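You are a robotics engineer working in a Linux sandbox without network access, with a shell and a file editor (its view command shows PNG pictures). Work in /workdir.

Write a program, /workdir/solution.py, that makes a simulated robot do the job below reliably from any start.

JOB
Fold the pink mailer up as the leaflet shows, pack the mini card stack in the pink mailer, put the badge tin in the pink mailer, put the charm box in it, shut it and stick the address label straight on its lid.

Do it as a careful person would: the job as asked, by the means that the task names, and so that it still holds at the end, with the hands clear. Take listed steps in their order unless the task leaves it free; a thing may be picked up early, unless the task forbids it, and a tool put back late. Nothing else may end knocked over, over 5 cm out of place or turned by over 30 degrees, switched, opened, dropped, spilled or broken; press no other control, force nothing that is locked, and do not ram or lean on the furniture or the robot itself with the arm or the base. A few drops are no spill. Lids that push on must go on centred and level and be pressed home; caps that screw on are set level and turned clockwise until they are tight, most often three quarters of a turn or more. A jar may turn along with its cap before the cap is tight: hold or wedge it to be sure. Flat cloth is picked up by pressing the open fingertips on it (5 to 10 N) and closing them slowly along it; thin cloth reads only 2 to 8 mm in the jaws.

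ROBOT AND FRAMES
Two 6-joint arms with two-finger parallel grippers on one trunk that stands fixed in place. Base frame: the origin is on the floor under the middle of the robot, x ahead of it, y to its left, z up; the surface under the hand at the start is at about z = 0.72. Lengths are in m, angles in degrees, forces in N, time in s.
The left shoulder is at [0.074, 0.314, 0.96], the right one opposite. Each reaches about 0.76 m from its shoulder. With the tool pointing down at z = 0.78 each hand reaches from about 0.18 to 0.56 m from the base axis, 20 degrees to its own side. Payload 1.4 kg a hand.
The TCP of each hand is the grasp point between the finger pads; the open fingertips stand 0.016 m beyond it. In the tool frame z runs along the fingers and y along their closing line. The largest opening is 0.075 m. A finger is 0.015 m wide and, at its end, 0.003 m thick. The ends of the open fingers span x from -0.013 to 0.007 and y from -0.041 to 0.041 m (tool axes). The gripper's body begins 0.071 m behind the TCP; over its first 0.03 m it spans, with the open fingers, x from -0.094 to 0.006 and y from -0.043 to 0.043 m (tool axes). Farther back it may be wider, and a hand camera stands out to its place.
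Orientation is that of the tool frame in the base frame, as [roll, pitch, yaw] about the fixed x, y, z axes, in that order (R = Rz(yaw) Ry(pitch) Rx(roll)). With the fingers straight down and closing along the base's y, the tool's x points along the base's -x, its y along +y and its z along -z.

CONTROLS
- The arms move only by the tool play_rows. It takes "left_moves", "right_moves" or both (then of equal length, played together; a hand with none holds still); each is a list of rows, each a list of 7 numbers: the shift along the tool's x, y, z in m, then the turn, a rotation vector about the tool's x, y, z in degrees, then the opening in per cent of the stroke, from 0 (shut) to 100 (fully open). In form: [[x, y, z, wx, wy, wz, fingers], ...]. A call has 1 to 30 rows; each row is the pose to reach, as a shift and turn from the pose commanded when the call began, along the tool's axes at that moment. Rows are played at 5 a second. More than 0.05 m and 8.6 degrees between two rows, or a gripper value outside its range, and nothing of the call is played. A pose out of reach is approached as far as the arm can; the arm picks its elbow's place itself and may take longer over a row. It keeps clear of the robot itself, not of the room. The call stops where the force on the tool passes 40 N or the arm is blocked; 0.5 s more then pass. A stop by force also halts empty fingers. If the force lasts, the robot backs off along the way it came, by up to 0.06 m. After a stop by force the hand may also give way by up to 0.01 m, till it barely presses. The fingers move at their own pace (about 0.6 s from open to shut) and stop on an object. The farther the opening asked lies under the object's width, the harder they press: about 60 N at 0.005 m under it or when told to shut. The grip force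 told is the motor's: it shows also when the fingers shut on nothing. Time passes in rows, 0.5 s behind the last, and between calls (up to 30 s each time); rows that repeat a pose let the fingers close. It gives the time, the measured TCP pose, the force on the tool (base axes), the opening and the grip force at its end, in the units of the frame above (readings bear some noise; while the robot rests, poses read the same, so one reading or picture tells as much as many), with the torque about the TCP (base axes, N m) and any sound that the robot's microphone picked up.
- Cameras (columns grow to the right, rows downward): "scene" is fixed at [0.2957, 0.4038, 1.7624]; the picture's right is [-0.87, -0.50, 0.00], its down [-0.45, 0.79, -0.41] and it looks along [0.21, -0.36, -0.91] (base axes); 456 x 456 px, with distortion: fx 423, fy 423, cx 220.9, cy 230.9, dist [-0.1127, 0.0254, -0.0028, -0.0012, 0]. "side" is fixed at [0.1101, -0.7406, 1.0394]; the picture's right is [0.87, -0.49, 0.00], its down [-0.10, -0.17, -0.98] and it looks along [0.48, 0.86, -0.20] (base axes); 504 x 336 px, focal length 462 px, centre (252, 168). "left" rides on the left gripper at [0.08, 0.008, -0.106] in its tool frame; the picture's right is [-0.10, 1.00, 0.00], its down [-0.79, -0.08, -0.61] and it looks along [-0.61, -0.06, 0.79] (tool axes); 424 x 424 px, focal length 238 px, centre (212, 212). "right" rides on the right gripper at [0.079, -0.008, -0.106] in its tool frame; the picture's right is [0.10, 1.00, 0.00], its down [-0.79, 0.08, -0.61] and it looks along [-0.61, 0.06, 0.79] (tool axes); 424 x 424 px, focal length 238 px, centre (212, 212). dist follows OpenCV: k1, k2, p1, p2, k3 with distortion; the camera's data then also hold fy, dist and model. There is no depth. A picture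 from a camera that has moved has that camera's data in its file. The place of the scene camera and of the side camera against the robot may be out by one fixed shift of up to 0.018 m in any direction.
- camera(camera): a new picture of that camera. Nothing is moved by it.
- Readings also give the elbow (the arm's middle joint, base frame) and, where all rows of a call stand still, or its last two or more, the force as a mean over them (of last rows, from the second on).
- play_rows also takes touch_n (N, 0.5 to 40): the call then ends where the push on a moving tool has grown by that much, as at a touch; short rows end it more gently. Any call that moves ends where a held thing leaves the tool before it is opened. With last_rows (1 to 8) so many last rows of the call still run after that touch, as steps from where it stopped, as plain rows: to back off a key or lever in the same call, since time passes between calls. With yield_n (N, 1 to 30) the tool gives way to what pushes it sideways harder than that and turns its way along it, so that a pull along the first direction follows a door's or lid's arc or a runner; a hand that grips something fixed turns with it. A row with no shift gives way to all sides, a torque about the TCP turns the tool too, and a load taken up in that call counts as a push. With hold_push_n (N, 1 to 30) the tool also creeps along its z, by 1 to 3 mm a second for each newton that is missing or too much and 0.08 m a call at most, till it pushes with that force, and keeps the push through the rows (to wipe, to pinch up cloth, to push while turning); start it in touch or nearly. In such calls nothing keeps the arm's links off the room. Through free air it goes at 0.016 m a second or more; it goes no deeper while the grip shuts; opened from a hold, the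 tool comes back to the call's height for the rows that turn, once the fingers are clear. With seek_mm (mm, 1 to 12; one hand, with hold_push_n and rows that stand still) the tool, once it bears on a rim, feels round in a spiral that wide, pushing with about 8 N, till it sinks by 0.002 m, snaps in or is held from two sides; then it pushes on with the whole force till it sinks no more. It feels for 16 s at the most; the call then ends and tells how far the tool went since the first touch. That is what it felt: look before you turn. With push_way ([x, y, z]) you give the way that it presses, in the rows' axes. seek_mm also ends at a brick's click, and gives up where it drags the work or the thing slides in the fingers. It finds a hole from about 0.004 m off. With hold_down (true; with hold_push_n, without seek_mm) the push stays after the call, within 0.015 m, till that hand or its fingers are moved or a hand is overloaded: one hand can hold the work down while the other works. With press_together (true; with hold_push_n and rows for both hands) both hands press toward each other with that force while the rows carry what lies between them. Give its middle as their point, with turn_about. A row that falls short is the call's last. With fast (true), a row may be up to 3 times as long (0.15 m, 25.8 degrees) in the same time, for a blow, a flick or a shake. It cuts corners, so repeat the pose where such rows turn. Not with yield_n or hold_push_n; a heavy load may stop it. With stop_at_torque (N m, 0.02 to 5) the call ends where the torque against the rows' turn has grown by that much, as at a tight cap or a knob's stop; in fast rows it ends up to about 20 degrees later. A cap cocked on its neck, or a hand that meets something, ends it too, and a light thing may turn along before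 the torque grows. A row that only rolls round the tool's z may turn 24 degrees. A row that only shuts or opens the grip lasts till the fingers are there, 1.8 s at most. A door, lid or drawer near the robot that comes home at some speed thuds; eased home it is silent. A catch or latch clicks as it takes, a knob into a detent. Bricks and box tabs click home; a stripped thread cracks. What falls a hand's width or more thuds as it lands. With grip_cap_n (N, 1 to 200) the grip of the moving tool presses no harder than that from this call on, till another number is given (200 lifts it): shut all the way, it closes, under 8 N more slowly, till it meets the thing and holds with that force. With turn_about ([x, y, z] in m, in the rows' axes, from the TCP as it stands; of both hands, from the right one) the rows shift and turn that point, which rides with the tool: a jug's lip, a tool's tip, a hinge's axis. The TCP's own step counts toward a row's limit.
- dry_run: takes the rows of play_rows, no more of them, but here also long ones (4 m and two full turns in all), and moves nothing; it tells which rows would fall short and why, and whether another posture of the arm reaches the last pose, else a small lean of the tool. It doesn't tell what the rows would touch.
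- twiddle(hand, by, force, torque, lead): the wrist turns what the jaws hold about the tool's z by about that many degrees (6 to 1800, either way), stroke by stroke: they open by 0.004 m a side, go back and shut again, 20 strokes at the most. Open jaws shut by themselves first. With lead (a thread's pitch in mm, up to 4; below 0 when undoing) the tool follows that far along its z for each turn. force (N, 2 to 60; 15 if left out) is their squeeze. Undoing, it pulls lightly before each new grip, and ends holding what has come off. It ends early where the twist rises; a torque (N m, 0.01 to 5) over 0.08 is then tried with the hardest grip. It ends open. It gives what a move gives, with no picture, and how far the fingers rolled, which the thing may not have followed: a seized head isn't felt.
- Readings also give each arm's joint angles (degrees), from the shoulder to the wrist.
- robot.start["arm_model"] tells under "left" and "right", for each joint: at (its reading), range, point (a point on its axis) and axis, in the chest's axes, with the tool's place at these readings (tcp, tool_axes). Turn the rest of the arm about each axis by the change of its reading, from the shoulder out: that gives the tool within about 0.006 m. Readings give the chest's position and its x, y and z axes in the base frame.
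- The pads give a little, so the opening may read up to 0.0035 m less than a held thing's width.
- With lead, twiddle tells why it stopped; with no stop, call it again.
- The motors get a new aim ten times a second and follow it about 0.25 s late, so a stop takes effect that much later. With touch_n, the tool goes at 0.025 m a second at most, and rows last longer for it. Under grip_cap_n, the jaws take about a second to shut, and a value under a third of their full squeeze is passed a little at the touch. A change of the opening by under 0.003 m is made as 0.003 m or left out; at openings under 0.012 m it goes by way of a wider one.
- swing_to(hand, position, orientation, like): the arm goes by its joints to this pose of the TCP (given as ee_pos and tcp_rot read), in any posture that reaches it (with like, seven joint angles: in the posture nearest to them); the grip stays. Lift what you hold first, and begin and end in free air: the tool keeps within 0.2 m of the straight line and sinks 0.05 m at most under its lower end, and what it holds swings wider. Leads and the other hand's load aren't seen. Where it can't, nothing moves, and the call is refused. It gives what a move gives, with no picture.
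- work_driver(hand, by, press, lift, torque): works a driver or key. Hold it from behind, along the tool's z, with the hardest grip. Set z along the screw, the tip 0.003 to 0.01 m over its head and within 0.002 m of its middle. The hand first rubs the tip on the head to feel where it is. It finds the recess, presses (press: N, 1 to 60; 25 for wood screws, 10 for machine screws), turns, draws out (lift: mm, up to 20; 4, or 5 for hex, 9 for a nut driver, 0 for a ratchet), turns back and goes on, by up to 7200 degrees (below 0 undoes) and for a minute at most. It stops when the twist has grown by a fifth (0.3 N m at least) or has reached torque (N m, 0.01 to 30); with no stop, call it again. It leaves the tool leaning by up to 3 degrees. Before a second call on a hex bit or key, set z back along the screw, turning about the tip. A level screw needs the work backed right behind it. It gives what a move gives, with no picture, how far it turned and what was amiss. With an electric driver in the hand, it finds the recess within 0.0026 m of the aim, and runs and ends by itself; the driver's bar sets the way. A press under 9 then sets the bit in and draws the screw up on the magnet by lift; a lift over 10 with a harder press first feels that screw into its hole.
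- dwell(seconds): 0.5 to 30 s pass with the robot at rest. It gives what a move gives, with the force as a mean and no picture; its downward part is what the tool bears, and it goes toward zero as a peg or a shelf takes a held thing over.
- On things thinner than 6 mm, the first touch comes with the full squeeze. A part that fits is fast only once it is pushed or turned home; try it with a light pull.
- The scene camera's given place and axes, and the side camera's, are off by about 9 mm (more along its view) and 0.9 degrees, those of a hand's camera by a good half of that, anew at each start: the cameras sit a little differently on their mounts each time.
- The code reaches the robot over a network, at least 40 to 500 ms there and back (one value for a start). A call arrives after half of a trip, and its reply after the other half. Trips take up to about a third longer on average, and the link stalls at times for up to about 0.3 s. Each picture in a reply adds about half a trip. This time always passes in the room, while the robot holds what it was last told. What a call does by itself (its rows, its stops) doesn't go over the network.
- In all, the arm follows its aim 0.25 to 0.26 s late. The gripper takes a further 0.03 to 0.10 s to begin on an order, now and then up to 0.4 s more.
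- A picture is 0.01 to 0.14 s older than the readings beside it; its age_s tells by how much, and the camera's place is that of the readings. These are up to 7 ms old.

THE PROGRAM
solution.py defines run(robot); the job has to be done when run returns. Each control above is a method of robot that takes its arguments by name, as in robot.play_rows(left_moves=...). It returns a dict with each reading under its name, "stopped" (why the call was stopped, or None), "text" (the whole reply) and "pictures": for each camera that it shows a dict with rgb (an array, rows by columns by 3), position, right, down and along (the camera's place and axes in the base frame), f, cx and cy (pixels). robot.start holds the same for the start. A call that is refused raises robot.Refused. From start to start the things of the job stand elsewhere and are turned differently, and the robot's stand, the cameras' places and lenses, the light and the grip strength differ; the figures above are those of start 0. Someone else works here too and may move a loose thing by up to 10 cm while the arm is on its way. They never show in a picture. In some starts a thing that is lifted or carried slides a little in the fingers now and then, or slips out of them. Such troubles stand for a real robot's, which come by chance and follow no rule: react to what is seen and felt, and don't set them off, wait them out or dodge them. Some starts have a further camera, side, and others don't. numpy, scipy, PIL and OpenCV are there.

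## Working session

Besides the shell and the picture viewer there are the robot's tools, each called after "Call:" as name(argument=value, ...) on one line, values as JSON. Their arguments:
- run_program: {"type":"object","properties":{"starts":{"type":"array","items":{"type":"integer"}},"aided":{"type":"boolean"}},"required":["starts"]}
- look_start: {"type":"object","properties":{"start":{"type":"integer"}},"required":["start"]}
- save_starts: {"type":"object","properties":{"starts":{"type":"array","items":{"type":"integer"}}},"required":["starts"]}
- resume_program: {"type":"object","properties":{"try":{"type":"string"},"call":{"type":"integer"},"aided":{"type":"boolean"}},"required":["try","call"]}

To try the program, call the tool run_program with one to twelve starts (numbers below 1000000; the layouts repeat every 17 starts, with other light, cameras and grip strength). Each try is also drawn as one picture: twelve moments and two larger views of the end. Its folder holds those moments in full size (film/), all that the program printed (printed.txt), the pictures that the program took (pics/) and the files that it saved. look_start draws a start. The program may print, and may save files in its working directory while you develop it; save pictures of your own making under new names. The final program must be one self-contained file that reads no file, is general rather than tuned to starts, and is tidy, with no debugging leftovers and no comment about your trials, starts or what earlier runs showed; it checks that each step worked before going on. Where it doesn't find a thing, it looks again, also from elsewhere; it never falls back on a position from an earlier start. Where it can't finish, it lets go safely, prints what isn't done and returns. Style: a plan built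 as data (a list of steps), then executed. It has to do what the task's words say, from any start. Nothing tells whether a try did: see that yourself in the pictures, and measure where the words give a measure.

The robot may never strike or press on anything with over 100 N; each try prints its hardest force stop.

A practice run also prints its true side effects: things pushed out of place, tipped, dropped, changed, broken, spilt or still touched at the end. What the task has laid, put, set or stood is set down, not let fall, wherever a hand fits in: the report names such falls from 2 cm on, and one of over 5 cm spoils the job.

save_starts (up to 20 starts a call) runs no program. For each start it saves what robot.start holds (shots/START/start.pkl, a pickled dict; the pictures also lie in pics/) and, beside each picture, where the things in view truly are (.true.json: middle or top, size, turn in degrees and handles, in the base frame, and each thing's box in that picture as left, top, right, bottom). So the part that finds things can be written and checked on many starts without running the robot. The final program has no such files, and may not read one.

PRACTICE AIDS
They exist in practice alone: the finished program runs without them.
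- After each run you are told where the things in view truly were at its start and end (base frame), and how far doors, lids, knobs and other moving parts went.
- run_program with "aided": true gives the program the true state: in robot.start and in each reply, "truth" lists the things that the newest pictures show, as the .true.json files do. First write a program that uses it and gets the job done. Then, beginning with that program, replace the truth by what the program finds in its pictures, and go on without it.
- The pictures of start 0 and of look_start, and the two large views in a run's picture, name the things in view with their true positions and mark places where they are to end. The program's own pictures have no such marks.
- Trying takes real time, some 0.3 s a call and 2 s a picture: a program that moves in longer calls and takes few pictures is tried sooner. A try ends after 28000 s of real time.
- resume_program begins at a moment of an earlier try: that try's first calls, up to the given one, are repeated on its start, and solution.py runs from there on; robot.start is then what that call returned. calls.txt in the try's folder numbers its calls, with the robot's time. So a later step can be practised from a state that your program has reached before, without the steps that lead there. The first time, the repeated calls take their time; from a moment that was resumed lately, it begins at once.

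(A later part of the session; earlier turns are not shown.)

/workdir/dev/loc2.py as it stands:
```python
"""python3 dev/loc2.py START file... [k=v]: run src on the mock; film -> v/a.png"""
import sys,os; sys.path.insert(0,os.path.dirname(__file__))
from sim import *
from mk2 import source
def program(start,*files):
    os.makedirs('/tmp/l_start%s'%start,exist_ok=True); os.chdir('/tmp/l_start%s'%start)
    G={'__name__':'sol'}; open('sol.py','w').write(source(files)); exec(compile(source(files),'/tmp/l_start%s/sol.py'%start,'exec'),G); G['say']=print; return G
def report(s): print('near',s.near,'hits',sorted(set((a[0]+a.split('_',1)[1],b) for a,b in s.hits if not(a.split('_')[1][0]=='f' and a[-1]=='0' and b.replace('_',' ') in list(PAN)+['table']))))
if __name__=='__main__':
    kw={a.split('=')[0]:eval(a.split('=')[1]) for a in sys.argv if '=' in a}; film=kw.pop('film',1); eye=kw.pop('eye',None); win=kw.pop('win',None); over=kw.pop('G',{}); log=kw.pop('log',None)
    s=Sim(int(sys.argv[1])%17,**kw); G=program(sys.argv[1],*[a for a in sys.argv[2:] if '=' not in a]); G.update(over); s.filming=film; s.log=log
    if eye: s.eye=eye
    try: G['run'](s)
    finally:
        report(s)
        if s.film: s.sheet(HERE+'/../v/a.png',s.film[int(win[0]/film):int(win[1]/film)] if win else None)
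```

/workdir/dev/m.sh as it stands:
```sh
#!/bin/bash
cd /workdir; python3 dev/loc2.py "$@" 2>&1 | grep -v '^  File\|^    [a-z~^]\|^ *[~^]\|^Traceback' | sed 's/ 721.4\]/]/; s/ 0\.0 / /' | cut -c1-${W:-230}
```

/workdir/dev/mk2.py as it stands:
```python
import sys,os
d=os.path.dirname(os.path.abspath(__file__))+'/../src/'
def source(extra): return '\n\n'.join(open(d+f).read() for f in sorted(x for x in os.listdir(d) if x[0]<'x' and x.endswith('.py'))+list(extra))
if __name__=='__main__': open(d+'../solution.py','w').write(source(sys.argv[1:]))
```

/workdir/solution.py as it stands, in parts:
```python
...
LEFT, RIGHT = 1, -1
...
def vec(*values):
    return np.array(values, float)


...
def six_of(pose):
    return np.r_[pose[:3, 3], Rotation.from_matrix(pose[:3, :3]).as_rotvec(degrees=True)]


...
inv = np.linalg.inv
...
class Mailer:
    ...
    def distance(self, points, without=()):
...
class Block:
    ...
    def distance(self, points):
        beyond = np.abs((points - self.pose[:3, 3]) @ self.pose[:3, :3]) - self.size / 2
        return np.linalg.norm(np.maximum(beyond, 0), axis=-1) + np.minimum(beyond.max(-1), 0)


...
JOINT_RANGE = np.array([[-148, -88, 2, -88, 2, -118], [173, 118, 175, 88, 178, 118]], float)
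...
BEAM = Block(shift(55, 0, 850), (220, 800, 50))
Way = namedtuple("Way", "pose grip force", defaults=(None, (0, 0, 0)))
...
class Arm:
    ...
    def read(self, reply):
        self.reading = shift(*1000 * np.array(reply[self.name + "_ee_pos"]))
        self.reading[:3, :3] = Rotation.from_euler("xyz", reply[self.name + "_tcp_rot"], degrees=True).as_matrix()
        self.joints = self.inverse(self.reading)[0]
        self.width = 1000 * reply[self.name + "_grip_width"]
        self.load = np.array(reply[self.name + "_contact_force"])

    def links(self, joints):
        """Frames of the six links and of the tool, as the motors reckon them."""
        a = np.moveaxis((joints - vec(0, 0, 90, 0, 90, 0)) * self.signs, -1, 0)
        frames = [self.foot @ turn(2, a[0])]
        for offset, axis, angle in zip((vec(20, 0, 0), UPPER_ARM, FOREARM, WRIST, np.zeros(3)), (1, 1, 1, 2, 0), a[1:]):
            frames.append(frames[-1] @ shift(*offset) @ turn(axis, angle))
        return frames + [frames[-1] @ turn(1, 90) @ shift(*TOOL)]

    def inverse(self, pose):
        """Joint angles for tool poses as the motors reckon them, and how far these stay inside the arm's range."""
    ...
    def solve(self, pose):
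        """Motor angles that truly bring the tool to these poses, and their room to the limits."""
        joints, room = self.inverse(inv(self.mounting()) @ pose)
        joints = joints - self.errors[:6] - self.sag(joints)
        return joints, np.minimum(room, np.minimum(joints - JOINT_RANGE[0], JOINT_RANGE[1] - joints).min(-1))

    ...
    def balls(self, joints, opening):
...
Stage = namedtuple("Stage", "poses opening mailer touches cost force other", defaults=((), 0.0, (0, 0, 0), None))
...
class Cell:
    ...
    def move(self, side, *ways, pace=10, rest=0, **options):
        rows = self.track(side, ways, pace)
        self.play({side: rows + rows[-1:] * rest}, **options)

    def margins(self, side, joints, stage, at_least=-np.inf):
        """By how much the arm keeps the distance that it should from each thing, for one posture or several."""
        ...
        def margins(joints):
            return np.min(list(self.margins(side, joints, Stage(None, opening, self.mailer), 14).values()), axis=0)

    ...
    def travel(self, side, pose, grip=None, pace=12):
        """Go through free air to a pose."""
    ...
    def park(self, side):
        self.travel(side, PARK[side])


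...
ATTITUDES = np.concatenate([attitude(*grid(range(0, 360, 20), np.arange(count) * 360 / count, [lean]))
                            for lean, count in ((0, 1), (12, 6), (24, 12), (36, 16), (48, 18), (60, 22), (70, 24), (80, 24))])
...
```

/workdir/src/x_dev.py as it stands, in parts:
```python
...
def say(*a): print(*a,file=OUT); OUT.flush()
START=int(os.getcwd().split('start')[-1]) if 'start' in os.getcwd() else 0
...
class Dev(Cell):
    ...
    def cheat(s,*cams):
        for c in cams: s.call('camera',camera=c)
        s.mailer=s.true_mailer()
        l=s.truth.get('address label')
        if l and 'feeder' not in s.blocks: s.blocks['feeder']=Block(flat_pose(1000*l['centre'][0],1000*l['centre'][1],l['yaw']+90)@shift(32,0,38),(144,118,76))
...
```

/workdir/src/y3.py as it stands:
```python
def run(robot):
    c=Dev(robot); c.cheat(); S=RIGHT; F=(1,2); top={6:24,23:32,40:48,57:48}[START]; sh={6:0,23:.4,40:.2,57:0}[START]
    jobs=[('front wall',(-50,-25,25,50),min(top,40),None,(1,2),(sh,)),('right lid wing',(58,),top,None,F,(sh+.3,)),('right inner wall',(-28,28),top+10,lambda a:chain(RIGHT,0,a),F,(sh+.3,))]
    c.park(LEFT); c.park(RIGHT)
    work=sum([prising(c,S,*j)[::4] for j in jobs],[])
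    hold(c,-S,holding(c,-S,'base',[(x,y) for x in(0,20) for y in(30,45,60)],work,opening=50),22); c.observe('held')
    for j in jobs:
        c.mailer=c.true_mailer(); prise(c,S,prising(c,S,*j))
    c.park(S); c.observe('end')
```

```bash
cd /workdir && dev/m.sh 6 x_dev.py y3.py film=2 | tail -30 && python3 dev/mk2.py x_dev.py y3.py
```

```text
   choose right 0.1s room 18 {} 90/90/0 90/95/0
   choose right 0.1s room 6 {} 0/0/10 1/-35/12
   choose right 0.1s room 43 {} 0/-0/0 0/-90/10
   choose left 0.4s room 35 {} 75/-105/20
#4 t10 held | [379.   35. ] -8.0 
   choose right 0.1s room 18 {} 90/90/0 90/95/0
#7 t19 in tip[-117.7   49.4    0.1] err[-1.7 -0.6  0.1] F[-13.6 -11.1   3.9] w-0.3 | [379.   35. ] -8.0 
#8 t23 up tip[-113.8   49.3   20.9] err[-2.5 -0.7 -4.2] F[-8.6 -1.3  0.1] w-0.2 | [379.1  35. ] -8.0 fw=20
#9 t25 off tip[-117.    49.9   49.7] err[-0.2 -0.1  0.2] F[-2.3 -1.6 -2.7] w-0.0 | [379.1  35. ] -8.0 fw=7.9
   choose right 0.1s room 6 {} 0/0/10 1/-35/12
#12 t32 in tip[ 172.  -134.1    1.2] err[-0.8 -1.4  0. ] F[-11.2 -16.5   4.3] w-0.3 | [379.2  35. ] -7.9 fw=7.3
#13 t37 up tip[ 173.4 -128.9   21.1] err[ 0.6 -0.5 -1.8] F[-16.  -19.2   1.8] w-0.2 | [379.8  35. ] -7.5 fw=7.1 rlw=21
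#14 t38 off tip[ 172.4 -133.3   47. ] err[-0.4  0.6 -0.3] F[-17.3 -11.1  -1. ] w0.0 | [379.8  35. ] -7.5 fw=7.1 rlw=8.4
   choose right 0.1s room 43 {} 0/-0/0 0/-90/10
#17 t45 in tip[ -28.6 -222.2    0.3] err[-0.6 -1.5  0.3] F[ -4.  -14.2   4.4] w-0.3 | [379.8  35. ] -7.5 fw=7.0 rlw=7.9
#18 t50 up tip[ -28.6 -212.    35.1] err[-0.6 -1.  -1. ] F[ -4.6 -12.1   4.4] w-0.2 | [379.8  35. ] -7.5 fw=7.0 rwt=4.9 riw=29 rlw=7.7
#19 t51 off tip[ -28.3 -212.2   60.8] err[-0.3  0.1 -0.2] F[ 0.1 -0.3 -3.5] w0.0 | [379.8  35. ] -7.5 fw=7.1 rwt=1.3 riw=12 rlw=7.7
#20 t54 end | [379.8  35. ] -7.5 fw=7.0 rwt=1.1 riw=12 rlw=7.6
near {'d': 0.028, 'who': ('left_cap1', 'right_cap3'), 'call': 5} hits []
```

Call:
run_program(starts=[6,23,40,57], aided=true)

```text
start 6: the program crashed; ended at 17 s after 6 calls; force stops 0; side effects: swap box is still touched; picture: runs/029_start6/film.png
truly, at the start (base frame, m): pink mailer middle [0.379, 0.035, 0.721], turned -98.0 degrees; mini card stack middle [0.535, 0.41, 0.734], turned 20.0 degrees; pink mailer inside top [0.383, 0.034, 0.723], turned -98.0 degrees; badge tin middle [0.579, 0.329, 0.734], turned 6.0 degrees; charm box middle [0.576, 0.234, 0.734], turned 11.0 degrees; address label middle [0.458, -0.385, 0.795], turned -66.0 degrees; pink mailer right front ear middle [0.284, -0.061, 0.721], turned to -0.0 degrees (shut 90.0, open 0.0); pink mailer front wall middle [0.297, 0.046, 0.721], turned to 0.0 degrees (shut 90.0, open 0.0); pink mailer right outer wall middle [0.363, -0.084, 0.721], turned to -0.0 degrees (shut 90.0, open 0.0); pink mailer right wall top middle [0.358, -0.118, 0.721], turned to -0.0 degrees (shut 90.0, open 0.0); pink mailer right inner wall middle [0.354, -0.152, 0.721],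 turned to -0.0 degrees (shut 90.0, open 0.0); pink mailer right back ear middle [0.445, -0.082, 0.721], turned to 0.0 degrees (shut 90.0, open 0.0); pink mailer back wall middle [0.461, 0.024, 0.721], turned to -0.0 degrees (shut 90.0, open 0.0); pink mailer left front ear middle [0.312, 0.152, 0.721], turned to -0.0 degrees (shut 90.0, open 0.0); pink mailer left outer wall middle [0.395, 0.154, 0.721], turned to -0.0 degrees (shut 90.0, open 0.0); pink mailer right lid wing middle [0.528, -0.086, 0.721], turned to 0.0 degrees (shut 90.0, open 0.0)
truly, at the end (base frame, m): pink mailer middle [0.379, 0.035, 0.721], turned -98.0 degrees; mini card stack middle [0.535, 0.41, 0.734], turned 20.0 degrees; pink mailer inside top [0.383, 0.034, 0.723], turned -98.0 degrees; badge tin middle [0.579, 0.329, 0.734], turned 6.0 degrees; charm box middle [0.576, 0.234, 0.734], turned 11.0 degrees; address label middle [0.458, -0.385, 0.795], turned -66.0 degrees; pink mailer left outer wall middle [0.395, 0.154, 0.721], turned to 0.0 degrees (shut 90.0, open 0.0); pink mailer left wall top middle [0.399, 0.188, 0.722], turned to -0.0 degrees (shut 90.0, open 0.0); pink mailer left back ear middle [0.474, 0.131, 0.721], turned to 0.0 degrees (shut 90.0, open 0.0); pink mailer left front ear middle [0.312, 0.152, 0.722], turned to 0.0 degrees (shut 90.0, open 0.0); pink mailer back wall middle [0.461, 0.024, 0.721], turned to 0.0 degrees (shut 90.0, open 0.0); pink mailer left inner wall middle [0.404, 0.222, 0.722], turned to -0.0 degrees (shut 90.0, open 0.0); pink mailer front wall middle [0.297, 0.046, 0.722], turned to -0.0 degrees (shut 90.0, open 0.0); pink mailer left lid wing middle [0.555, 0.112, 0.722], turned to 0.0 degrees (shut 90.0, open 0.0); pink mailer lid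 middle [0.542, 0.013, 0.722], turned to -0.0 degrees (shut 90.0, open 0.0); pink mailer right outer wall middle [0.363, -0.084, 0.722], turned to -0.0 degrees (shut 90.0, open 0.0)
truly, parts that move: pink mailer right front ear turns from 90 (shut) to 0 (open) degrees: -0 at the start, -0 to -0 on the way, -0 at the end; pink mailer front wall turns from 90 (shut) to 0 (open) degrees: 0 at the start, 0 to 0 on the way, -0 at the end; pink mailer right outer wall turns from 90 (shut) to 0 (open) degrees: -0 at the start, -0 to -0 on the way, -0 at the end; pink mailer right wall top turns from 90 (shut) to 0 (open) degrees: -0 at the start, -0 to -0 on the way, -0 at the end; pink mailer right inner wall turns from 90 (shut) to 0 (open) degrees: -0 at the start, -0 to -0 on the way, -0 at the end; pink mailer right back ear turns from 90 (shut) to 0 (open) degrees: 0 at the start, 0 to 0 on the way, 0 at the end; pink mailer back wall turns from 90 (shut) to 0 (open) degrees: -0 at the start, -0 to -0 on the way, 0 at the end; pink mailer left front ear turns from 90 (shut) to 0 (open) degrees: -0 at the start, -0 to -0 on the way, 0 at the end
Traceback (most recent call last):
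  File "solution.py", line 873, in run
    c.mailer=c.true_mailer(); prise(c,S,prising(c,S,*j))
                              ~~~~~^^^^^^^^^^^^^^^^^^^^^
  File "solution.py", line 713, in prise
    cell.travel(side, work[0].poses, 0)
    ~~~~~~~~~~~^^^^^^^^^^^^^^^^^^^^^^^^
  File "solution.py", line 549, in travel
    self.play({side: rows}, fast=True)
    ~~~~~~~~~^^^^^^^^^^^^^^^^^^^^^^^^^
  File "solution.py", line 403, in play
    raise Trouble(f"a move ended early ({reply['stopped'] or 'out of reach'})")
<run_path>.Trouble: a move ended early (out of reach)

start 23: the program crashed; ended at 15 s after 6 calls; force stops 0; side effects: swap box is still touched; picture: runs/029_start23/film.png
truly, at the start (base frame, m): pink mailer middle [0.379, 0.035, 0.721], turned -98.0 degrees; mini card stack middle [0.535, 0.41, 0.734], turned 20.0 degrees; pink mailer inside top [0.383, 0.034, 0.723], turned -98.0 degrees; badge tin middle [0.579, 0.329, 0.734], turned 6.0 degrees; charm box middle [0.576, 0.234, 0.734], turned 11.0 degrees; address label middle [0.458, -0.385, 0.795], turned -66.0 degrees; pink mailer right front ear middle [0.284, -0.061, 0.721], turned to -0.0 degrees (shut 90.0, open 0.0); pink mailer front wall middle [0.297, 0.046, 0.721], turned to 0.0 degrees (shut 90.0, open 0.0); pink mailer right outer wall middle [0.363, -0.084, 0.721], turned to -0.0 degrees (shut 90.0, open 0.0); pink mailer right wall top middle [0.358, -0.118, 0.721], turned to -0.0 degrees (shut 90.0, open 0.0); pink mailer right inner wall middle [0.354, -0.152, 0.721], turned to -0.0 degrees (shut 90.0, open 0.0); pink mailer right back ear middle [0.445, -0.082, 0.721], turned to 0.0 degrees (shut 90.0, open 0.0); pink mailer back wall middle [0.461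, 0.024, 0.721], turned to -0.0 degrees (shut 90.0, open 0.0); pink mailer left front ear middle [0.312, 0.152, 0.721], turned to -0.0 degrees (shut 90.0, open 0.0); pink mailer left outer wall middle [0.395, 0.154, 0.721], turned to -0.0 degrees (shut 90.0, open 0.0); pink mailer right lid wing middle [0.528, -0.086, 0.721], turned to 0.0 degrees (shut 90.0, open 0.0)
truly, at the end (base frame, m): pink mailer middle [0.379, 0.035, 0.722], turned -98.0 degrees; mini card stack middle [0.535, 0.41, 0.734], turned 20.0 degrees; pink mailer inside top [0.383, 0.034, 0.723], turned -98.0 degrees; badge tin middle [0.579, 0.329, 0.734], turned 6.0 degrees; charm box middle [0.576, 0.234, 0.734], turned 11.0 degrees; address label middle [0.458, -0.385, 0.795], turned -66.0 degrees; pink mailer left outer wall middle [0.395, 0.154, 0.722], turned to 0.0 degrees (shut 90.0, open 0.0); pink mailer left back ear middle [0.474, 0.131, 0.721], turned to 0.0 degrees (shut 90.0, open 0.0); pink mailer left wall top middle [0.399, 0.188, 0.722], turned to -0.0 degrees (shut 90.0, open 0.0); pink mailer back wall middle [0.461, 0.024, 0.721], turned to 0.0 degrees (shut 90.0, open 0.0); pink mailer left front ear middle [0.312, 0.152, 0.722], turned to -0.0 degrees (shut 90.0, open 0.0); pink mailer left inner wall middle [0.404, 0.222, 0.722], turned to -0.0 degrees (shut 90.0, open 0.0); pink mailer front wall middle [0.297, 0.046, 0.722], turned to -0.0 degrees (shut 90.0, open 0.0); pink mailer left lid wing middle [0.555, 0.112, 0.722], turned to 0.0 degrees (shut 90.0, open 0.0); pink mailer lid middle [0.542, 0.013, 0.722], turned to -0.0 degrees (shut 90.0, open 0.0); pink mailer right back ear middle [0.445, -0.082, 0.722], turned to 0.0 degrees (shut 90.0, open 0.0)
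truly, parts that move: pink mailer right front ear turns from 90 (shut) to 0 (open) degrees: -0 at the start, -0 to -0 on the way, -0 at the end; pink mailer front wall turns from 90 (shut) to 0 (open) degrees: 0 at the start, 0 to 0 on the way, -0 at the end; pink mailer right outer wall turns from 90 (shut) to 0 (open) degrees: -0 at the start, -0 to -0 on the way, -0 at the end; pink mailer right wall top turns from 90 (shut) to 0 (open) degrees: -0 at the start, -0 to -0 on the way, -0 at the end; pink mailer right inner wall turns from 90 (shut) to 0 (open) degrees: -0 at the start, -0 to -0 on the way, -0 at the end; pink mailer right back ear turns from 90 (shut) to 0 (open) degrees: 0 at the start, 0 to 0 on the way, 0 at the end; pink mailer back wall turns from 90 (shut) to 0 (open) degrees: -0 at the start, -0 to -0 on the way, 0 at the end; pink mailer left front ear turns from 90 (shut) to 0 (open) degrees: -0 at the start, -0 to -0 on the way, -0 at the end
Traceback (most recent call last):
  File "solution.py", line 873, in run
    c.mailer=c.true_mailer(); prise(c,S,prising(c,S,*j))
                              ~~~~~^^^^^^^^^^^^^^^^^^^^^
  File "solution.py", line 713, in prise
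    cell.travel(side, work[0].poses, 0)
    ~~~~~~~~~~~^^^^^^^^^^^^^^^^^^^^^^^^
  File "solution.py", line 549, in travel
    self.play({side: rows}, fast=True)
    ~~~~~~~~~^^^^^^^^^^^^^^^^^^^^^^^^^
  File "solution.py", line 403, in play
    raise Trouble(f"a move ended early ({reply['stopped'] or 'out of reach'})")
<run_path>.Trouble: a move ended early (out of reach)

start 40: the program crashed; ended at 16 s after 6 calls; force stops 0; side effects: swap box is still touched; picture: runs/029_start40/film.png
truly, at the start (base frame, m): pink mailer middle [0.379, 0.035, 0.721], turned -98.0 degrees; mini card stack middle [0.535, 0.41, 0.734], turned 20.0 degrees; pink mailer inside top [0.383, 0.035, 0.723], turned -98.0 degrees; badge tin middle [0.579, 0.329, 0.734], turned 6.0 degrees; charm box middle [0.576, 0.234, 0.734], turned 11.0 degrees; address label middle [0.458, -0.384, 0.795], turned -66.0 degrees; pink mailer right front ear middle [0.284, -0.061, 0.721], turned to -0.0 degrees (shut 90.0, open 0.0); pink mailer front wall middle [0.297, 0.046, 0.721], turned to 0.0 degrees (shut 90.0, open 0.0); pink mailer right outer wall middle [0.363, -0.084, 0.721], turned to -0.0 degrees (shut 90.0, open 0.0); pink mailer right wall top middle [0.358, -0.118, 0.721], turned to -0.0 degrees (shut 90.0, open 0.0); pink mailer right inner wall middle [0.354, -0.152, 0.721], turned to -0.0 degrees (shut 90.0, open 0.0); pink mailer right back ear middle [0.445, -0.082, 0.721], turned to 0.0 degrees (shut 90.0, open 0.0); pink mailer back wall middle [0.461, 0.024, 0.721], turned to -0.0 degrees (shut 90.0, open 0.0); pink mailer left front ear middle [0.312, 0.153, 0.721], turned to -0.0 degrees (shut 90.0, open 0.0); pink mailer left outer wall middle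 [0.395, 0.154, 0.721], turned to -0.0 degrees (shut 90.0, open 0.0); pink mailer right lid wing middle [0.528, -0.086, 0.721], turned to 0.0 degrees (shut 90.0, open 0.0)
truly, at the end (base frame, m): pink mailer middle [0.379, 0.035, 0.721], turned -98.0 degrees; mini card stack middle [0.535, 0.41, 0.734], turned 20.0 degrees; pink mailer inside top [0.383, 0.034, 0.723], turned -98.0 degrees; badge tin middle [0.579, 0.329, 0.734], turned 6.0 degrees; charm box middle [0.576, 0.234, 0.734], turned 11.0 degrees; address label middle [0.458, -0.384, 0.795], turned -66.0 degrees; pink mailer left outer wall middle [0.395, 0.154, 0.721], turned to 0.0 degrees (shut 90.0, open 0.0); pink mailer left wall top middle [0.399, 0.189, 0.722], turned to -0.0 degrees (shut 90.0, open 0.0); pink mailer left back ear middle [0.474, 0.131, 0.721], turned to 0.0 degrees (shut 90.0, open 0.0); pink mailer left front ear middle [0.312, 0.152, 0.722], turned to 0.0 degrees (shut 90.0, open 0.0); pink mailer back wall middle [0.461, 0.024, 0.721], turned to 0.0 degrees (shut 90.0, open 0.0); pink mailer left inner wall middle [0.404, 0.222, 0.722], turned to -0.0 degrees (shut 90.0, open 0.0); pink mailer front wall middle [0.297, 0.046, 0.722], turned to -0.0 degrees (shut 90.0, open 0.0); pink mailer left lid wing middle [0.555, 0.112, 0.722], turned to 0.0 degrees (shut 90.0, open 0.0); pink mailer lid middle [0.542, 0.013, 0.722], turned to -0.0 degrees (shut 90.0, open 0.0); pink mailer right outer wall middle [0.363, -0.084, 0.722], turned to -0.0 degrees (shut 90.0, open 0.0)
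truly, parts that move: pink mailer right front ear turns from 90 (shut) to 0 (open) degrees: -0 at the start, -0 to -0 on the way, -0 at the end; pink mailer front wall turns from 90 (shut) to 0 (open) degrees: 0 at the start, 0 to 0 on the way, -0 at the end; pink mailer right outer wall turns from 90 (shut) to 0 (open) degrees: -0 at the start, -0 to -0 on the way, -0 at the end; pink mailer right wall top turns from 90 (shut) to 0 (open) degrees: -0 at the start, -0 to -0 on the way, -0 at the end; pink mailer right inner wall turns from 90 (shut) to 0 (open) degrees: -0 at the start, -0 to -0 on the way, -0 at the end; pink mailer right back ear turns from 90 (shut) to 0 (open) degrees: 0 at the start, 0 to 0 on the way, 0 at the end; pink mailer back wall turns from 90 (shut) to 0 (open) degrees: -0 at the start, -0 to -0 on the way, 0 at the end; pink mailer left front ear turns from 90 (shut) to 0 (open) degrees: -0 at the start, -0 to -0 on the way, 0 at the end
Traceback (most recent call last):
  File "solution.py", line 873, in run
    c.mailer=c.true_mailer(); prise(c,S,prising(c,S,*j))
                              ~~~~~^^^^^^^^^^^^^^^^^^^^^
  File "solution.py", line 713, in prise
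    cell.travel(side, work[0].poses, 0)
    ~~~~~~~~~~~^^^^^^^^^^^^^^^^^^^^^^^^
  File "solution.py", line 549, in travel
    self.play({side: rows}, fast=True)
    ~~~~~~~~~^^^^^^^^^^^^^^^^^^^^^^^^^
  File "solution.py", line 403, in play
    raise Trouble(f"a move ended early ({reply['stopped'] or 'out of reach'})")
<run_path>.Trouble: a move ended early (out of reach)

start 57: the program crashed; ended at 16 s after 6 calls; force stops 0; side effects: swap box is still touched; picture: runs/029_start57/film.png
truly, at the start (base frame, m): pink mailer middle [0.379, 0.035, 0.721], turned -98.0 degrees; mini card stack middle [0.535, 0.41, 0.734], turned 20.0 degrees; pink mailer inside top [0.383, 0.035, 0.723], turned -98.0 degrees; badge tin middle [0.579, 0.329, 0.734], turned 6.0 degrees; charm box middle [0.576, 0.234, 0.734], turned 11.0 degrees; address label middle [0.458, -0.384, 0.795], turned -66.0 degrees; pink mailer right front ear middle [0.284, -0.061, 0.721], turned to -0.0 degrees (shut 90.0, open 0.0); pink mailer right outer wall middle [0.363, -0.084, 0.721], turned to -0.0 degrees (shut 90.0, open 0.0); pink mailer front wall middle [0.297, 0.046, 0.721], turned to 0.0 degrees (shut 90.0, open 0.0); pink mailer right wall top middle [0.358, -0.118, 0.721], turned to -0.0 degrees (shut 90.0, open 0.0); pink mailer right inner wall middle [0.354, -0.152, 0.721], turned to -0.0 degrees (shut 90.0, open 0.0); pink mailer right back ear middle [0.445, -0.082, 0.721], turned to 0.0 degrees (shut 90.0, open 0.0); pink mailer back wall middle [0.461, 0.024, 0.721], turned to -0.0 degrees (shut 90.0, open 0.0); pink mailer left front ear middle [0.312, 0.153, 0.721], turned to -0.0 degrees (shut 90.0, open 0.0); pink mailer left outer wall middle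 [0.395, 0.154, 0.721], turned to -0.0 degrees (shut 90.0, open 0.0); pink mailer right lid wing middle [0.528, -0.086, 0.721], turned to 0.0 degrees (shut 90.0, open 0.0)
truly, at the end (base frame, m): pink mailer middle [0.379, 0.035, 0.721], turned -98.0 degrees; mini card stack middle [0.535, 0.41, 0.734], turned 20.0 degrees; pink mailer inside top [0.383, 0.034, 0.723], turned -98.0 degrees; badge tin middle [0.579, 0.329, 0.734], turned 6.0 degrees; charm box middle [0.576, 0.234, 0.734], turned 11.0 degrees; address label middle [0.458, -0.384, 0.795], turned -66.0 degrees; pink mailer left outer wall middle [0.395, 0.154, 0.721], turned to 0.0 degrees (shut 90.0, open 0.0); pink mailer left wall top middle [0.399, 0.189, 0.722], turned to -0.0 degrees (shut 90.0, open 0.0); pink mailer left back ear middle [0.474, 0.131, 0.721], turned to 0.0 degrees (shut 90.0, open 0.0); pink mailer left front ear middle [0.312, 0.152, 0.722], turned to 0.0 degrees (shut 90.0, open 0.0); pink mailer back wall middle [0.461, 0.024, 0.721], turned to 0.0 degrees (shut 90.0, open 0.0); pink mailer left inner wall middle [0.404, 0.222, 0.722], turned to -0.0 degrees (shut 90.0, open 0.0); pink mailer front wall middle [0.297, 0.046, 0.722], turned to -0.0 degrees (shut 90.0, open 0.0); pink mailer left lid wing middle [0.555, 0.113, 0.722], turned to 0.0 degrees (shut 90.0, open 0.0); pink mailer lid middle [0.542, 0.013, 0.722], turned to -0.0 degrees (shut 90.0, open 0.0); pink mailer right outer wall middle [0.363, -0.084, 0.722], turned to -0.0 degrees (shut 90.0, open 0.0)
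truly, parts that move: pink mailer right front ear turns from 90 (shut) to 0 (open) degrees: -0 at the start, -0 to -0 on the way, -0 at the end; pink mailer right outer wall turns from 90 (shut) to 0 (open) degrees: -0 at the start, -0 to -0 on the way, -0 at the end; pink mailer front wall turns from 90 (shut) to 0 (open) degrees: 0 at the start, 0 to 0 on the way, -0 at the end; pink mailer right wall top turns from 90 (shut) to 0 (open) degrees: -0 at the start, -0 to -0 on the way, -0 at the end; pink mailer right inner wall turns from 90 (shut) to 0 (open) degrees: -0 at the start, -0 to -0 on the way, -0 at the end; pink mailer right back ear turns from 90 (shut) to 0 (open) degrees: 0 at the start, 0 to 0 on the way, 0 at the end; pink mailer back wall turns from 90 (shut) to 0 (open) degrees: -0 at the start, -0 to -0 on the way, 0 at the end; pink mailer left front ear turns from 90 (shut) to 0 (open) degrees: -0 at the start, -0 to -0 on the way, 0 at the end
Traceback (most recent call last):
  File "solution.py", line 873, in run
    c.mailer=c.true_mailer(); prise(c,S,prising(c,S,*j))
                              ~~~~~^^^^^^^^^^^^^^^^^^^^^
  File "solution.py", line 713, in prise
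    cell.travel(side, work[0].poses, 0)
    ~~~~~~~~~~~^^^^^^^^^^^^^^^^^^^^^^^^
  File "solution.py", line 549, in travel
    self.play({side: rows}, fast=True)
    ~~~~~~~~~^^^^^^^^^^^^^^^^^^^^^^^^^
  File "solution.py", line 403, in play
    raise Trouble(f"a move ended early ({reply['stopped'] or 'out of reach'})")
<run_path>.Trouble: a move ended early (out of reach)
```

```bash
cd /workdir && cat runs/029_start6/out.txt; cat runs/029_start6/calls.txt | cut -c1-200; grep -rh "would" runs/0[01]*/out.txt runs/0[01]*/printed.txt 2>/dev/null | head -12 | cut -c1-300; sed -n 150,200p dev/sim.py | cut -c1-260
```

```text
   choose right 0.1s room 18 {} 90/90/0 90/95/0
   choose right 0.1s room 6 {} 0/0/10 1/-35/12
   choose right 0.1s room 43 {} 0/-0/0 0/-90/10
   choose left 0.4s room 35 {} 75/-105/20
#4 t11 held | [379.  35. 721.] -8.0 0 
   choose right 0.1s room 18 {} 90/90/0 90/95/0
   STOP #5 None ['row 13 (row 13: the arm would meet the other arm; short by 0.022 m and 4.0 degrees)']
1 1.7 s play_rows
2 4.8 s play_rows
3 8.5 s play_rows
4 11.4 s play_rows
5 16.2 s play_rows
6 17.2 s swing_to
dict_keys(['stopped', 'text', 'right hand would fall short', 'truth', 'pictures'])
right hand would fall short: row 2 (row 2: joint 4 at its end (1 is at the shoulder); short by 0.305 m and 0.0 degrees; no clear posture reaches the last pose from here)
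dict_keys(['stopped', 'text', 'right hand would fall short', 'truth', 'pictures'])
        for n,k in[('pink mailer','base')]+[(n,n) for n in s.items]:
            b=D.body(k); R=b.xmat.reshape(3,3); o.append({'name':n,'centre':b.xpos.round(4).tolist(),'yaw':round(np.degrees(np.arctan2(R[1,0],R[0,0]))-(90 if k=='base' else 0),1),'tilt':round(np.degrees(np.arccos(min(1,R[2,2]))),1),'size':s.T0[n]['size']})
        for n,a in s.ang().items():
            b=D.body(n.replace(' ','_')); o.append({'name':'pink mailer '+n,'now':round(a,1),'pivot':b.xpos.round(4).tolist(),'axis':(-b.xmat.reshape(3,3)[:,1]).round(3).tolist(),'centre':b.xipos.round(4).tolist()})
        if 'address label' in s.T0: o.append(s.T0['address label'])
        return o
    def reply(s,stopped=None):
        r={'stopped':stopped,'text':'','time_s':round(s.d.time,1),'pictures':{},'truth':s.truth(),'chest position':s.S0['chest position'],'chest axes':s.S0['chest axes']}
        for k,h in enumerate(H):
            q=s.q(h); p,R=s.ch[h].fk(q); w=s.wrench(h)+s.rng.normal(size=6)*A(.5,.5,.5,.02,.02,.02)
            r.update({h+'_ee_pos':p.round(4).tolist(),h+'_tcp_rot':np.round(rpy_of(R),1).tolist(),h+'_contact_force':w[:3].round(1).tolist(),h+'_wrist_torque':w[3:].round(2).tolist(),h+'_grip_width':round(2*s.d.joint(h+'_f1').qpos[0],4),h+'_finger_force':round
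        if s.__dict__.pop('sound',None): r['sound']='a click'
        return r
    def done(s,stopped=None):
        s.n+=1; return s.reply(stopped)
    def note(s,*a):
        if s.verbose: print('   [sim #%d]'%(s.n+1),*a)
    def check(s):
        c=s.clearance()
        if c[0]<s.near.get('d',1): s.near={'d':c[0],'who':c[1:],'call':s.n+1}
    def play_rows(s,left_moves=None,right_moves=None,fast=False,grip_cap_n=None,touch_n=None):
        rows={h:np.array(v,float) for h,v in zip(H,(left_moves,right_moves)) if v}; n=len(next(iter(rows.values()))); lim=3 if fast else 1
        for h,v in rows.items():
            w=np.vstack([np.zeros(7),v]); dr=[np.degrees((Rot.from_rotvec(np.radians(a[3:6])).inv()*Rot.from_rotvec(np.radians(b[3:6]))).magnitude()) for a,b in zip(w,w[1:])]
            if len(v)!=n or n>30 or np.linalg.norm(np.diff(w[:,:3],axis=0),axis=1).max()>.05*lim or max(dr)>8.6*lim or v[:,6].min()<0 or v[:,6].max()>100: raise Refused('bad rows')
            if grip_cap_n: s.cap[h]=min(60,grip_cap_n)
        s.step(.2); c0=dict(s.cmd); F0={h:s.wrench(h)[:3] for h in rows}; stopped=None; short=None
        for i in range(n):
            qs={}
            for h,v in rows.items():
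                p=c0[h][0]+c0[h][1]@v[i,:3]; R=c0[h][1]@fromrv(v[i,3:6]); q,e=s.ch[h].ik(p,R,s.aim[h])
                if e>3e-3 and not short: short=f'{h} row {i+1} short {e:.3f} q {q.round(0)}'; s.note(short)
                qs[h]=(s.aim[h],q); s.cmd[h]=(p,R); s.g[h]=v[i,6]
            for a in(.5,1):
                for h,(q0,q1) in qs.items(): s.aim[h]=q0+a*(q1-q0)
                s.step(.1)
                for h in rows:
                    if np.linalg.norm(s.wrench(h)[:3])>40 or touch_n and np.linalg.norm(s.wrench(h)[:3]-F0[h])>touch_n: stopped='force on '+h
                if stopped: break
            s.check()
            if stopped:
                s.note('row',i,{h:s.wrench(h).round(1).tolist() for h in H},s.contacts())
                for h in rows: s.aim[h]=s.q(h); s.cmd[h]=s.ch[h].fk(s.aim[h])
                break
        s.step(.5); r=s.done(stopped)
        if short: r['fell short']=short
        return r
    def swing_to(s,hand,position,orientation,like=None):
        p,R=np.array(position),R_of(orientation); q,e=s.ch[hand].ik(p,R,s.aim[hand] if like is None else np.array(like)[[0,1,3,4,5,6]])
        if e>2e-3: q,e=s.ch[hand].ik(p,R)
        if e>2e-3: raise Refused(f'no way there {e:.3f} {q.round(0)}')
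```

```bash
cd /workdir && python3 - <<'E'
p='src/x_dev.py'; s=open(p).read()
s+='''def run(robot):
    import traceback
    c=Dev(robot)
    try: main(c)
    except Exception: say(''.join(traceback.format_exc().splitlines(True)[-7:]))
'''
open(p,'w').write(s)
p='src/y3.py'; s=open(p).read()
s=s.replace("def run(robot):\n    c=Dev(robot); c.cheat();","def main(c):\n    c.cheat();")
open(p,'w').write(s)
E
cat > src/y5.py <<'E'
def main(c):
    import re
    c.cheat(); rng=np.random.default_rng(START); data=[]; S=RIGHT if START%2 else LEFT
    A,B=c.arms[S],c.arms[-S]
    def gaps(q):
        ce,r=A.balls(q,0); t,tr=B.balls(B.aim,B.grip)
        return (np.linalg.norm(ce[...,:,None,:]-t,axis=-1)-r[:,None]-tr).min((-1,-2)),(BEAM.distance(ce)-r)[...,:-6].min(-1),(ce[...,2]-r).min(-1)
    def rand(arm,n,lo,hi,z):
        P=np.array(ATTITUDES[rng.integers(len(ATTITUDES)*2//3,size=n)]); P[:,:3,3]=np.c_[rng.uniform(lo[0],hi[0],n),rng.uniform(lo[1],hi[1],n),rng.uniform(*z,n)]
        q,room=arm.solve(P); return P[room>8],q[room>8]
    c.park(LEFT); c.park(RIGHT); c.move(LEFT,Way(None,0)); c.move(RIGHT,Way(None,0))
    for k in range(7):
        for _ in range(50):
            P,q=rand(B,30,(280,-90),(450,90),(790,830))
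            if not len(P): continue
            if min(c.margins(-S,q[0],Stage(None,0,None)).values())<15: continue
            try: c.travel(-S,P[0]); break
            except Trouble as e: say(e)
        n=0; t0=time.time()
        while n<36 and time.time()-t0<200:
            P,q=rand(A,300,(200,-200),(520,200),(740,950)); g,b,z=gaps(q); ok=(g>55)&(b>45)&(z>735)
            if not ok.any(): continue
            qa=q[ok][np.minimum(g[ok],b[ok]*1.5+20).argsort()[rng.integers(min(6,ok.sum()))]]
            Q=qa+rng.normal(size=(80,6))*vec(14,10,10,14,14,14); g,b,z=gaps(Q); room=np.minimum(Q-JOINT_RANGE[0]-(3,3,12,3,14,3),JOINT_RANGE[1]-Q-(3,3,3,3,14,3)).min(1)
            ok=((g<-10) if n%4 else (b<-5))&(room>0)&(A.inverse(A.links(Q)[-1])[1]>5)
            if not ok.any(): continue
            qb=Q[ok][np.abs(Q[ok]-qa).max(1).argmin()]
            way=np.linspace(A.aim,qa,9)[1:]; g,b,z=gaps(np.linspace(A.aim,qa,30))
            if g.min()<45 or b.min()<35: continue
            path=np.r_[way,np.linspace(qa,qb,23)[1:]]
            rows=[[*(six_of(inv(A.command)@A.links(x)[-1])/(1000,1000,1000,1,1,1)).tolist(),0.] for x in path]
            try: r=c.robot.dry_run(**{A.name+'_moves':rows})
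            except c.robot.Refused as e: say(e); n+=1; continue
            txt=r.get(A.name+' hand would fall short'); n+=1
            data.append(dict(S=S,other=B.joints.copy(),aim=B.aim.copy(),path=path,text=txt))
        pickle.dump(data,open('dry.pkl','wb')); say(k,n,time.time()-t0)
        c.park(-S)
    for d in data[:8]: say(d['text'])
E
python3 dev/mk2.py x_dev.py y5.py; python3 -c "
import ast;ast.parse(open('/workdir/solution.py').read())"
```

```text
(no output)
```

Call:
run_program(starts=[6,23], aided=true)

```text
start 6: the program ran to its end; ended at 154 s after 270 calls; force stops 0; side effects: none; picture: runs/030_start6/film.png
truly, at the start (base frame, m): pink mailer middle [0.379, 0.035, 0.721], turned -98.0 degrees; mini card stack middle [0.535, 0.41, 0.734], turned 20.0 degrees; pink mailer inside top [0.383, 0.034, 0.723], turned -98.0 degrees; badge tin middle [0.579, 0.329, 0.734], turned 6.0 degrees; charm box middle [0.576, 0.234, 0.734], turned 11.0 degrees; address label middle [0.458, -0.385, 0.795], turned -66.0 degrees; pink mailer right front ear middle [0.284, -0.061, 0.721], turned to -0.0 degrees (shut 90.0, open 0.0); pink mailer front wall middle [0.297, 0.046, 0.721], turned to 0.0 degrees (shut 90.0, open 0.0); pink mailer right outer wall middle [0.363, -0.084, 0.721], turned to -0.0 degrees (shut 90.0, open 0.0); pink mailer right wall top middle [0.358, -0.118, 0.721], turned to -0.0 degrees (shut 90.0, open 0.0); pink mailer right inner wall middle [0.354, -0.152, 0.721], turned to -0.0 degrees (shut 90.0, open 0.0); pink mailer right back ear middle [0.445, -0.082, 0.721], turned to 0.0 degrees (shut 90.0, open 0.0); pink mailer back wall middle [0.461, 0.024, 0.721], turned to -0.0 degrees (shut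 90.0, open 0.0); pink mailer left front ear middle [0.312, 0.152, 0.721], turned to -0.0 degrees (shut 90.0, open 0.0); pink mailer left outer wall middle [0.395, 0.154, 0.721], turned to -0.0 degrees (shut 90.0, open 0.0); pink mailer right lid wing middle [0.528, -0.086, 0.721], turned to 0.0 degrees (shut 90.0, open 0.0)
truly, at the end (base frame, m): pink mailer middle [0.379, 0.035, 0.721], turned -98.0 degrees; mini card stack middle [0.535, 0.41, 0.734], turned 20.0 degrees; pink mailer inside top [0.383, 0.034, 0.723], turned -98.0 degrees; badge tin middle [0.579, 0.329, 0.734], turned 6.0 degrees; charm box middle [0.576, 0.234, 0.734], turned 11.0 degrees; address label middle [0.458, -0.385, 0.795], turned -66.0 degrees; label feeder middle [0.498, -0.367, 0.757], turned -66.0 degrees; pink mailer left inner wall middle [0.404, 0.222, 0.721], turned to -0.0 degrees (shut 90.0, open 0.0); pink mailer left wall top middle [0.399, 0.188, 0.721], turned to -0.0 degrees (shut 90.0, open 0.0); gift project board middle [0.551, 0.32, 0.723], turned 16.0 degrees; pink mailer left front ear middle [0.312, 0.152, 0.721], turned to -0.0 degrees (shut 90.0, open 0.0); pink mailer right inner wall middle [0.354, -0.152, 0.721], turned to -0.0 degrees (shut 90.0, open 0.0); pink mailer left outer wall middle [0.395, 0.154, 0.721], turned to -0.0 degrees (shut 90.0, open 0.0); pink mailer right wall top middle [0.358, -0.118, 0.721], turned to -0.0 degrees (shut 90.0, open 0.0); pink mailer left back ear middle [0.474, 0.131, 0.721], turned to 0.0 degrees (shut 90.0, open 0.0); pink mailer right outer wall middle [0.363, -0.084, 0.721], turned to -0.0 degrees (shut 90.0, open 0.0)
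truly, parts that move: pink mailer right front ear turns from 90 (shut) to 0 (open) degrees: -0 at the start, -0 to -0 on the way, -0 at the end; pink mailer front wall turns from 90 (shut) to 0 (open) degrees: 0 at the start, 0 to 0 on the way, 0 at the end; pink mailer right outer wall turns from 90 (shut) to 0 (open) degrees: -0 at the start, -0 to -0 on the way, -0 at the end; pink mailer right wall top turns from 90 (shut) to 0 (open) degrees: -0 at the start, -0 to -0 on the way, -0 at the end; pink mailer right inner wall turns from 90 (shut) to 0 (open) degrees: -0 at the start, -0 to -0 on the way, -0 at the end; pink mailer right back ear turns from 90 (shut) to 0 (open) degrees: 0 at the start, 0 to 0 on the way, 0 at the end; pink mailer back wall turns from 90 (shut) to 0 (open) degrees: -0 at the start, -0 to -0 on the way, -0 at the end; pink mailer left front ear turns from 90 (shut) to 0 (open) degrees: -0 at the start, -0 to -0 on the way, -0 at the end

start 23: the program ran to its end; ended at 95 s after 270 calls; force stops 0; side effects: none; picture: runs/030_start23/film.png
truly, at the start (base frame, m): pink mailer middle [0.379, 0.035, 0.721], turned -98.0 degrees; mini card stack middle [0.535, 0.41, 0.734], turned 20.0 degrees; pink mailer inside top [0.383, 0.034, 0.723], turned -98.0 degrees; badge tin middle [0.579, 0.329, 0.734], turned 6.0 degrees; charm box middle [0.576, 0.234, 0.734], turned 11.0 degrees; address label middle [0.458, -0.385, 0.795], turned -66.0 degrees; pink mailer right front ear middle [0.284, -0.061, 0.721], turned to -0.0 degrees (shut 90.0, open 0.0); pink mailer front wall middle [0.297, 0.046, 0.721], turned to 0.0 degrees (shut 90.0, open 0.0); pink mailer right outer wall middle [0.363, -0.084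, 0.721], turned to -0.0 degrees (shut 90.0, open 0.0); pink mailer right wall top middle [0.358, -0.118, 0.721], turned to -0.0 degrees (shut 90.0, open 0.0); pink mailer right inner wall middle [0.354, -0.152, 0.721], turned to -0.0 degrees (shut 90.0, open 0.0); pink mailer right back ear middle [0.445, -0.082, 0.721], turned to 0.0 degrees (shut 90.0, open 0.0); pink mailer back wall middle [0.461, 0.024, 0.721], turned to -0.0 degrees (shut 90.0, open 0.0); pink mailer left front ear middle [0.312, 0.152, 0.721], turned to -0.0 degrees (shut 90.0, open 0.0); pink mailer left outer wall middle [0.395, 0.154, 0.721], turned to -0.0 degrees (shut 90.0, open 0.0); pink mailer right lid wing middle [0.528, -0.086, 0.721], turned to 0.0 degrees (shut 90.0, open 0.0)
truly, at the end (base frame, m): pink mailer middle [0.379, 0.035, 0.721], turned -98.0 degrees; mini card stack middle [0.535, 0.41, 0.734], turned 20.0 degrees; pink mailer inside top [0.383, 0.034, 0.723], turned -98.0 degrees; badge tin middle [0.579, 0.329, 0.734], turned 6.0 degrees; charm box middle [0.576, 0.234, 0.734], turned 11.0 degrees; address label middle [0.458, -0.385, 0.795], turned -66.0 degrees; label feeder middle [0.498, -0.367, 0.757], turned -66.0 degrees; pink mailer left inner wall middle [0.404, 0.222, 0.721], turned to -0.0 degrees (shut 90.0, open 0.0); pink mailer left wall top middle [0.399, 0.188, 0.721], turned to -0.0 degrees (shut 90.0, open 0.0); gift project board middle [0.551, 0.32, 0.723], turned 16.0 degrees; pink mailer left front ear middle [0.312, 0.152, 0.721], turned to -0.0 degrees (shut 90.0, open 0.0); pink mailer right inner wall middle [0.354, -0.152, 0.721], turned to -0.0 degrees (shut 90.0, open 0.0); pink mailer left outer wall middle [0.395, 0.154, 0.721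], turned to -0.0 degrees (shut 90.0, open 0.0); pink mailer right wall top middle [0.358, -0.118, 0.721], turned to -0.0 degrees (shut 90.0, open 0.0); pink mailer left back ear middle [0.474, 0.131, 0.721], turned to 0.0 degrees (shut 90.0, open 0.0); pink mailer right outer wall middle [0.363, -0.084, 0.721], turned to -0.0 degrees (shut 90.0, open 0.0)
truly, parts that move: pink mailer right front ear turns from 90 (shut) to 0 (open) degrees: -0 at the start, -0 to -0 on the way, -0 at the end; pink mailer front wall turns from 90 (shut) to 0 (open) degrees: 0 at the start, 0 to 0 on the way, 0 at the end; pink mailer right outer wall turns from 90 (shut) to 0 (open) degrees: -0 at the start, -0 to -0 on the way, -0 at the end; pink mailer right wall top turns from 90 (shut) to 0 (open) degrees: -0 at the start, -0 to -0 on the way, -0 at the end; pink mailer right inner wall turns from 90 (shut) to 0 (open) degrees: -0 at the start, -0 to -0 on the way, -0 at the end; pink mailer right back ear turns from 90 (shut) to 0 (open) degrees: 0 at the start, 0 to 0 on the way, 0 at the end; pink mailer back wall turns from 90 (shut) to 0 (open) degrees: -0 at the start, -0 to -0 on the way, -0 at the end; pink mailer left front ear turns from 90 (shut) to 0 (open) degrees: -0 at the start, -0 to -0 on the way, -0 at the end
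```

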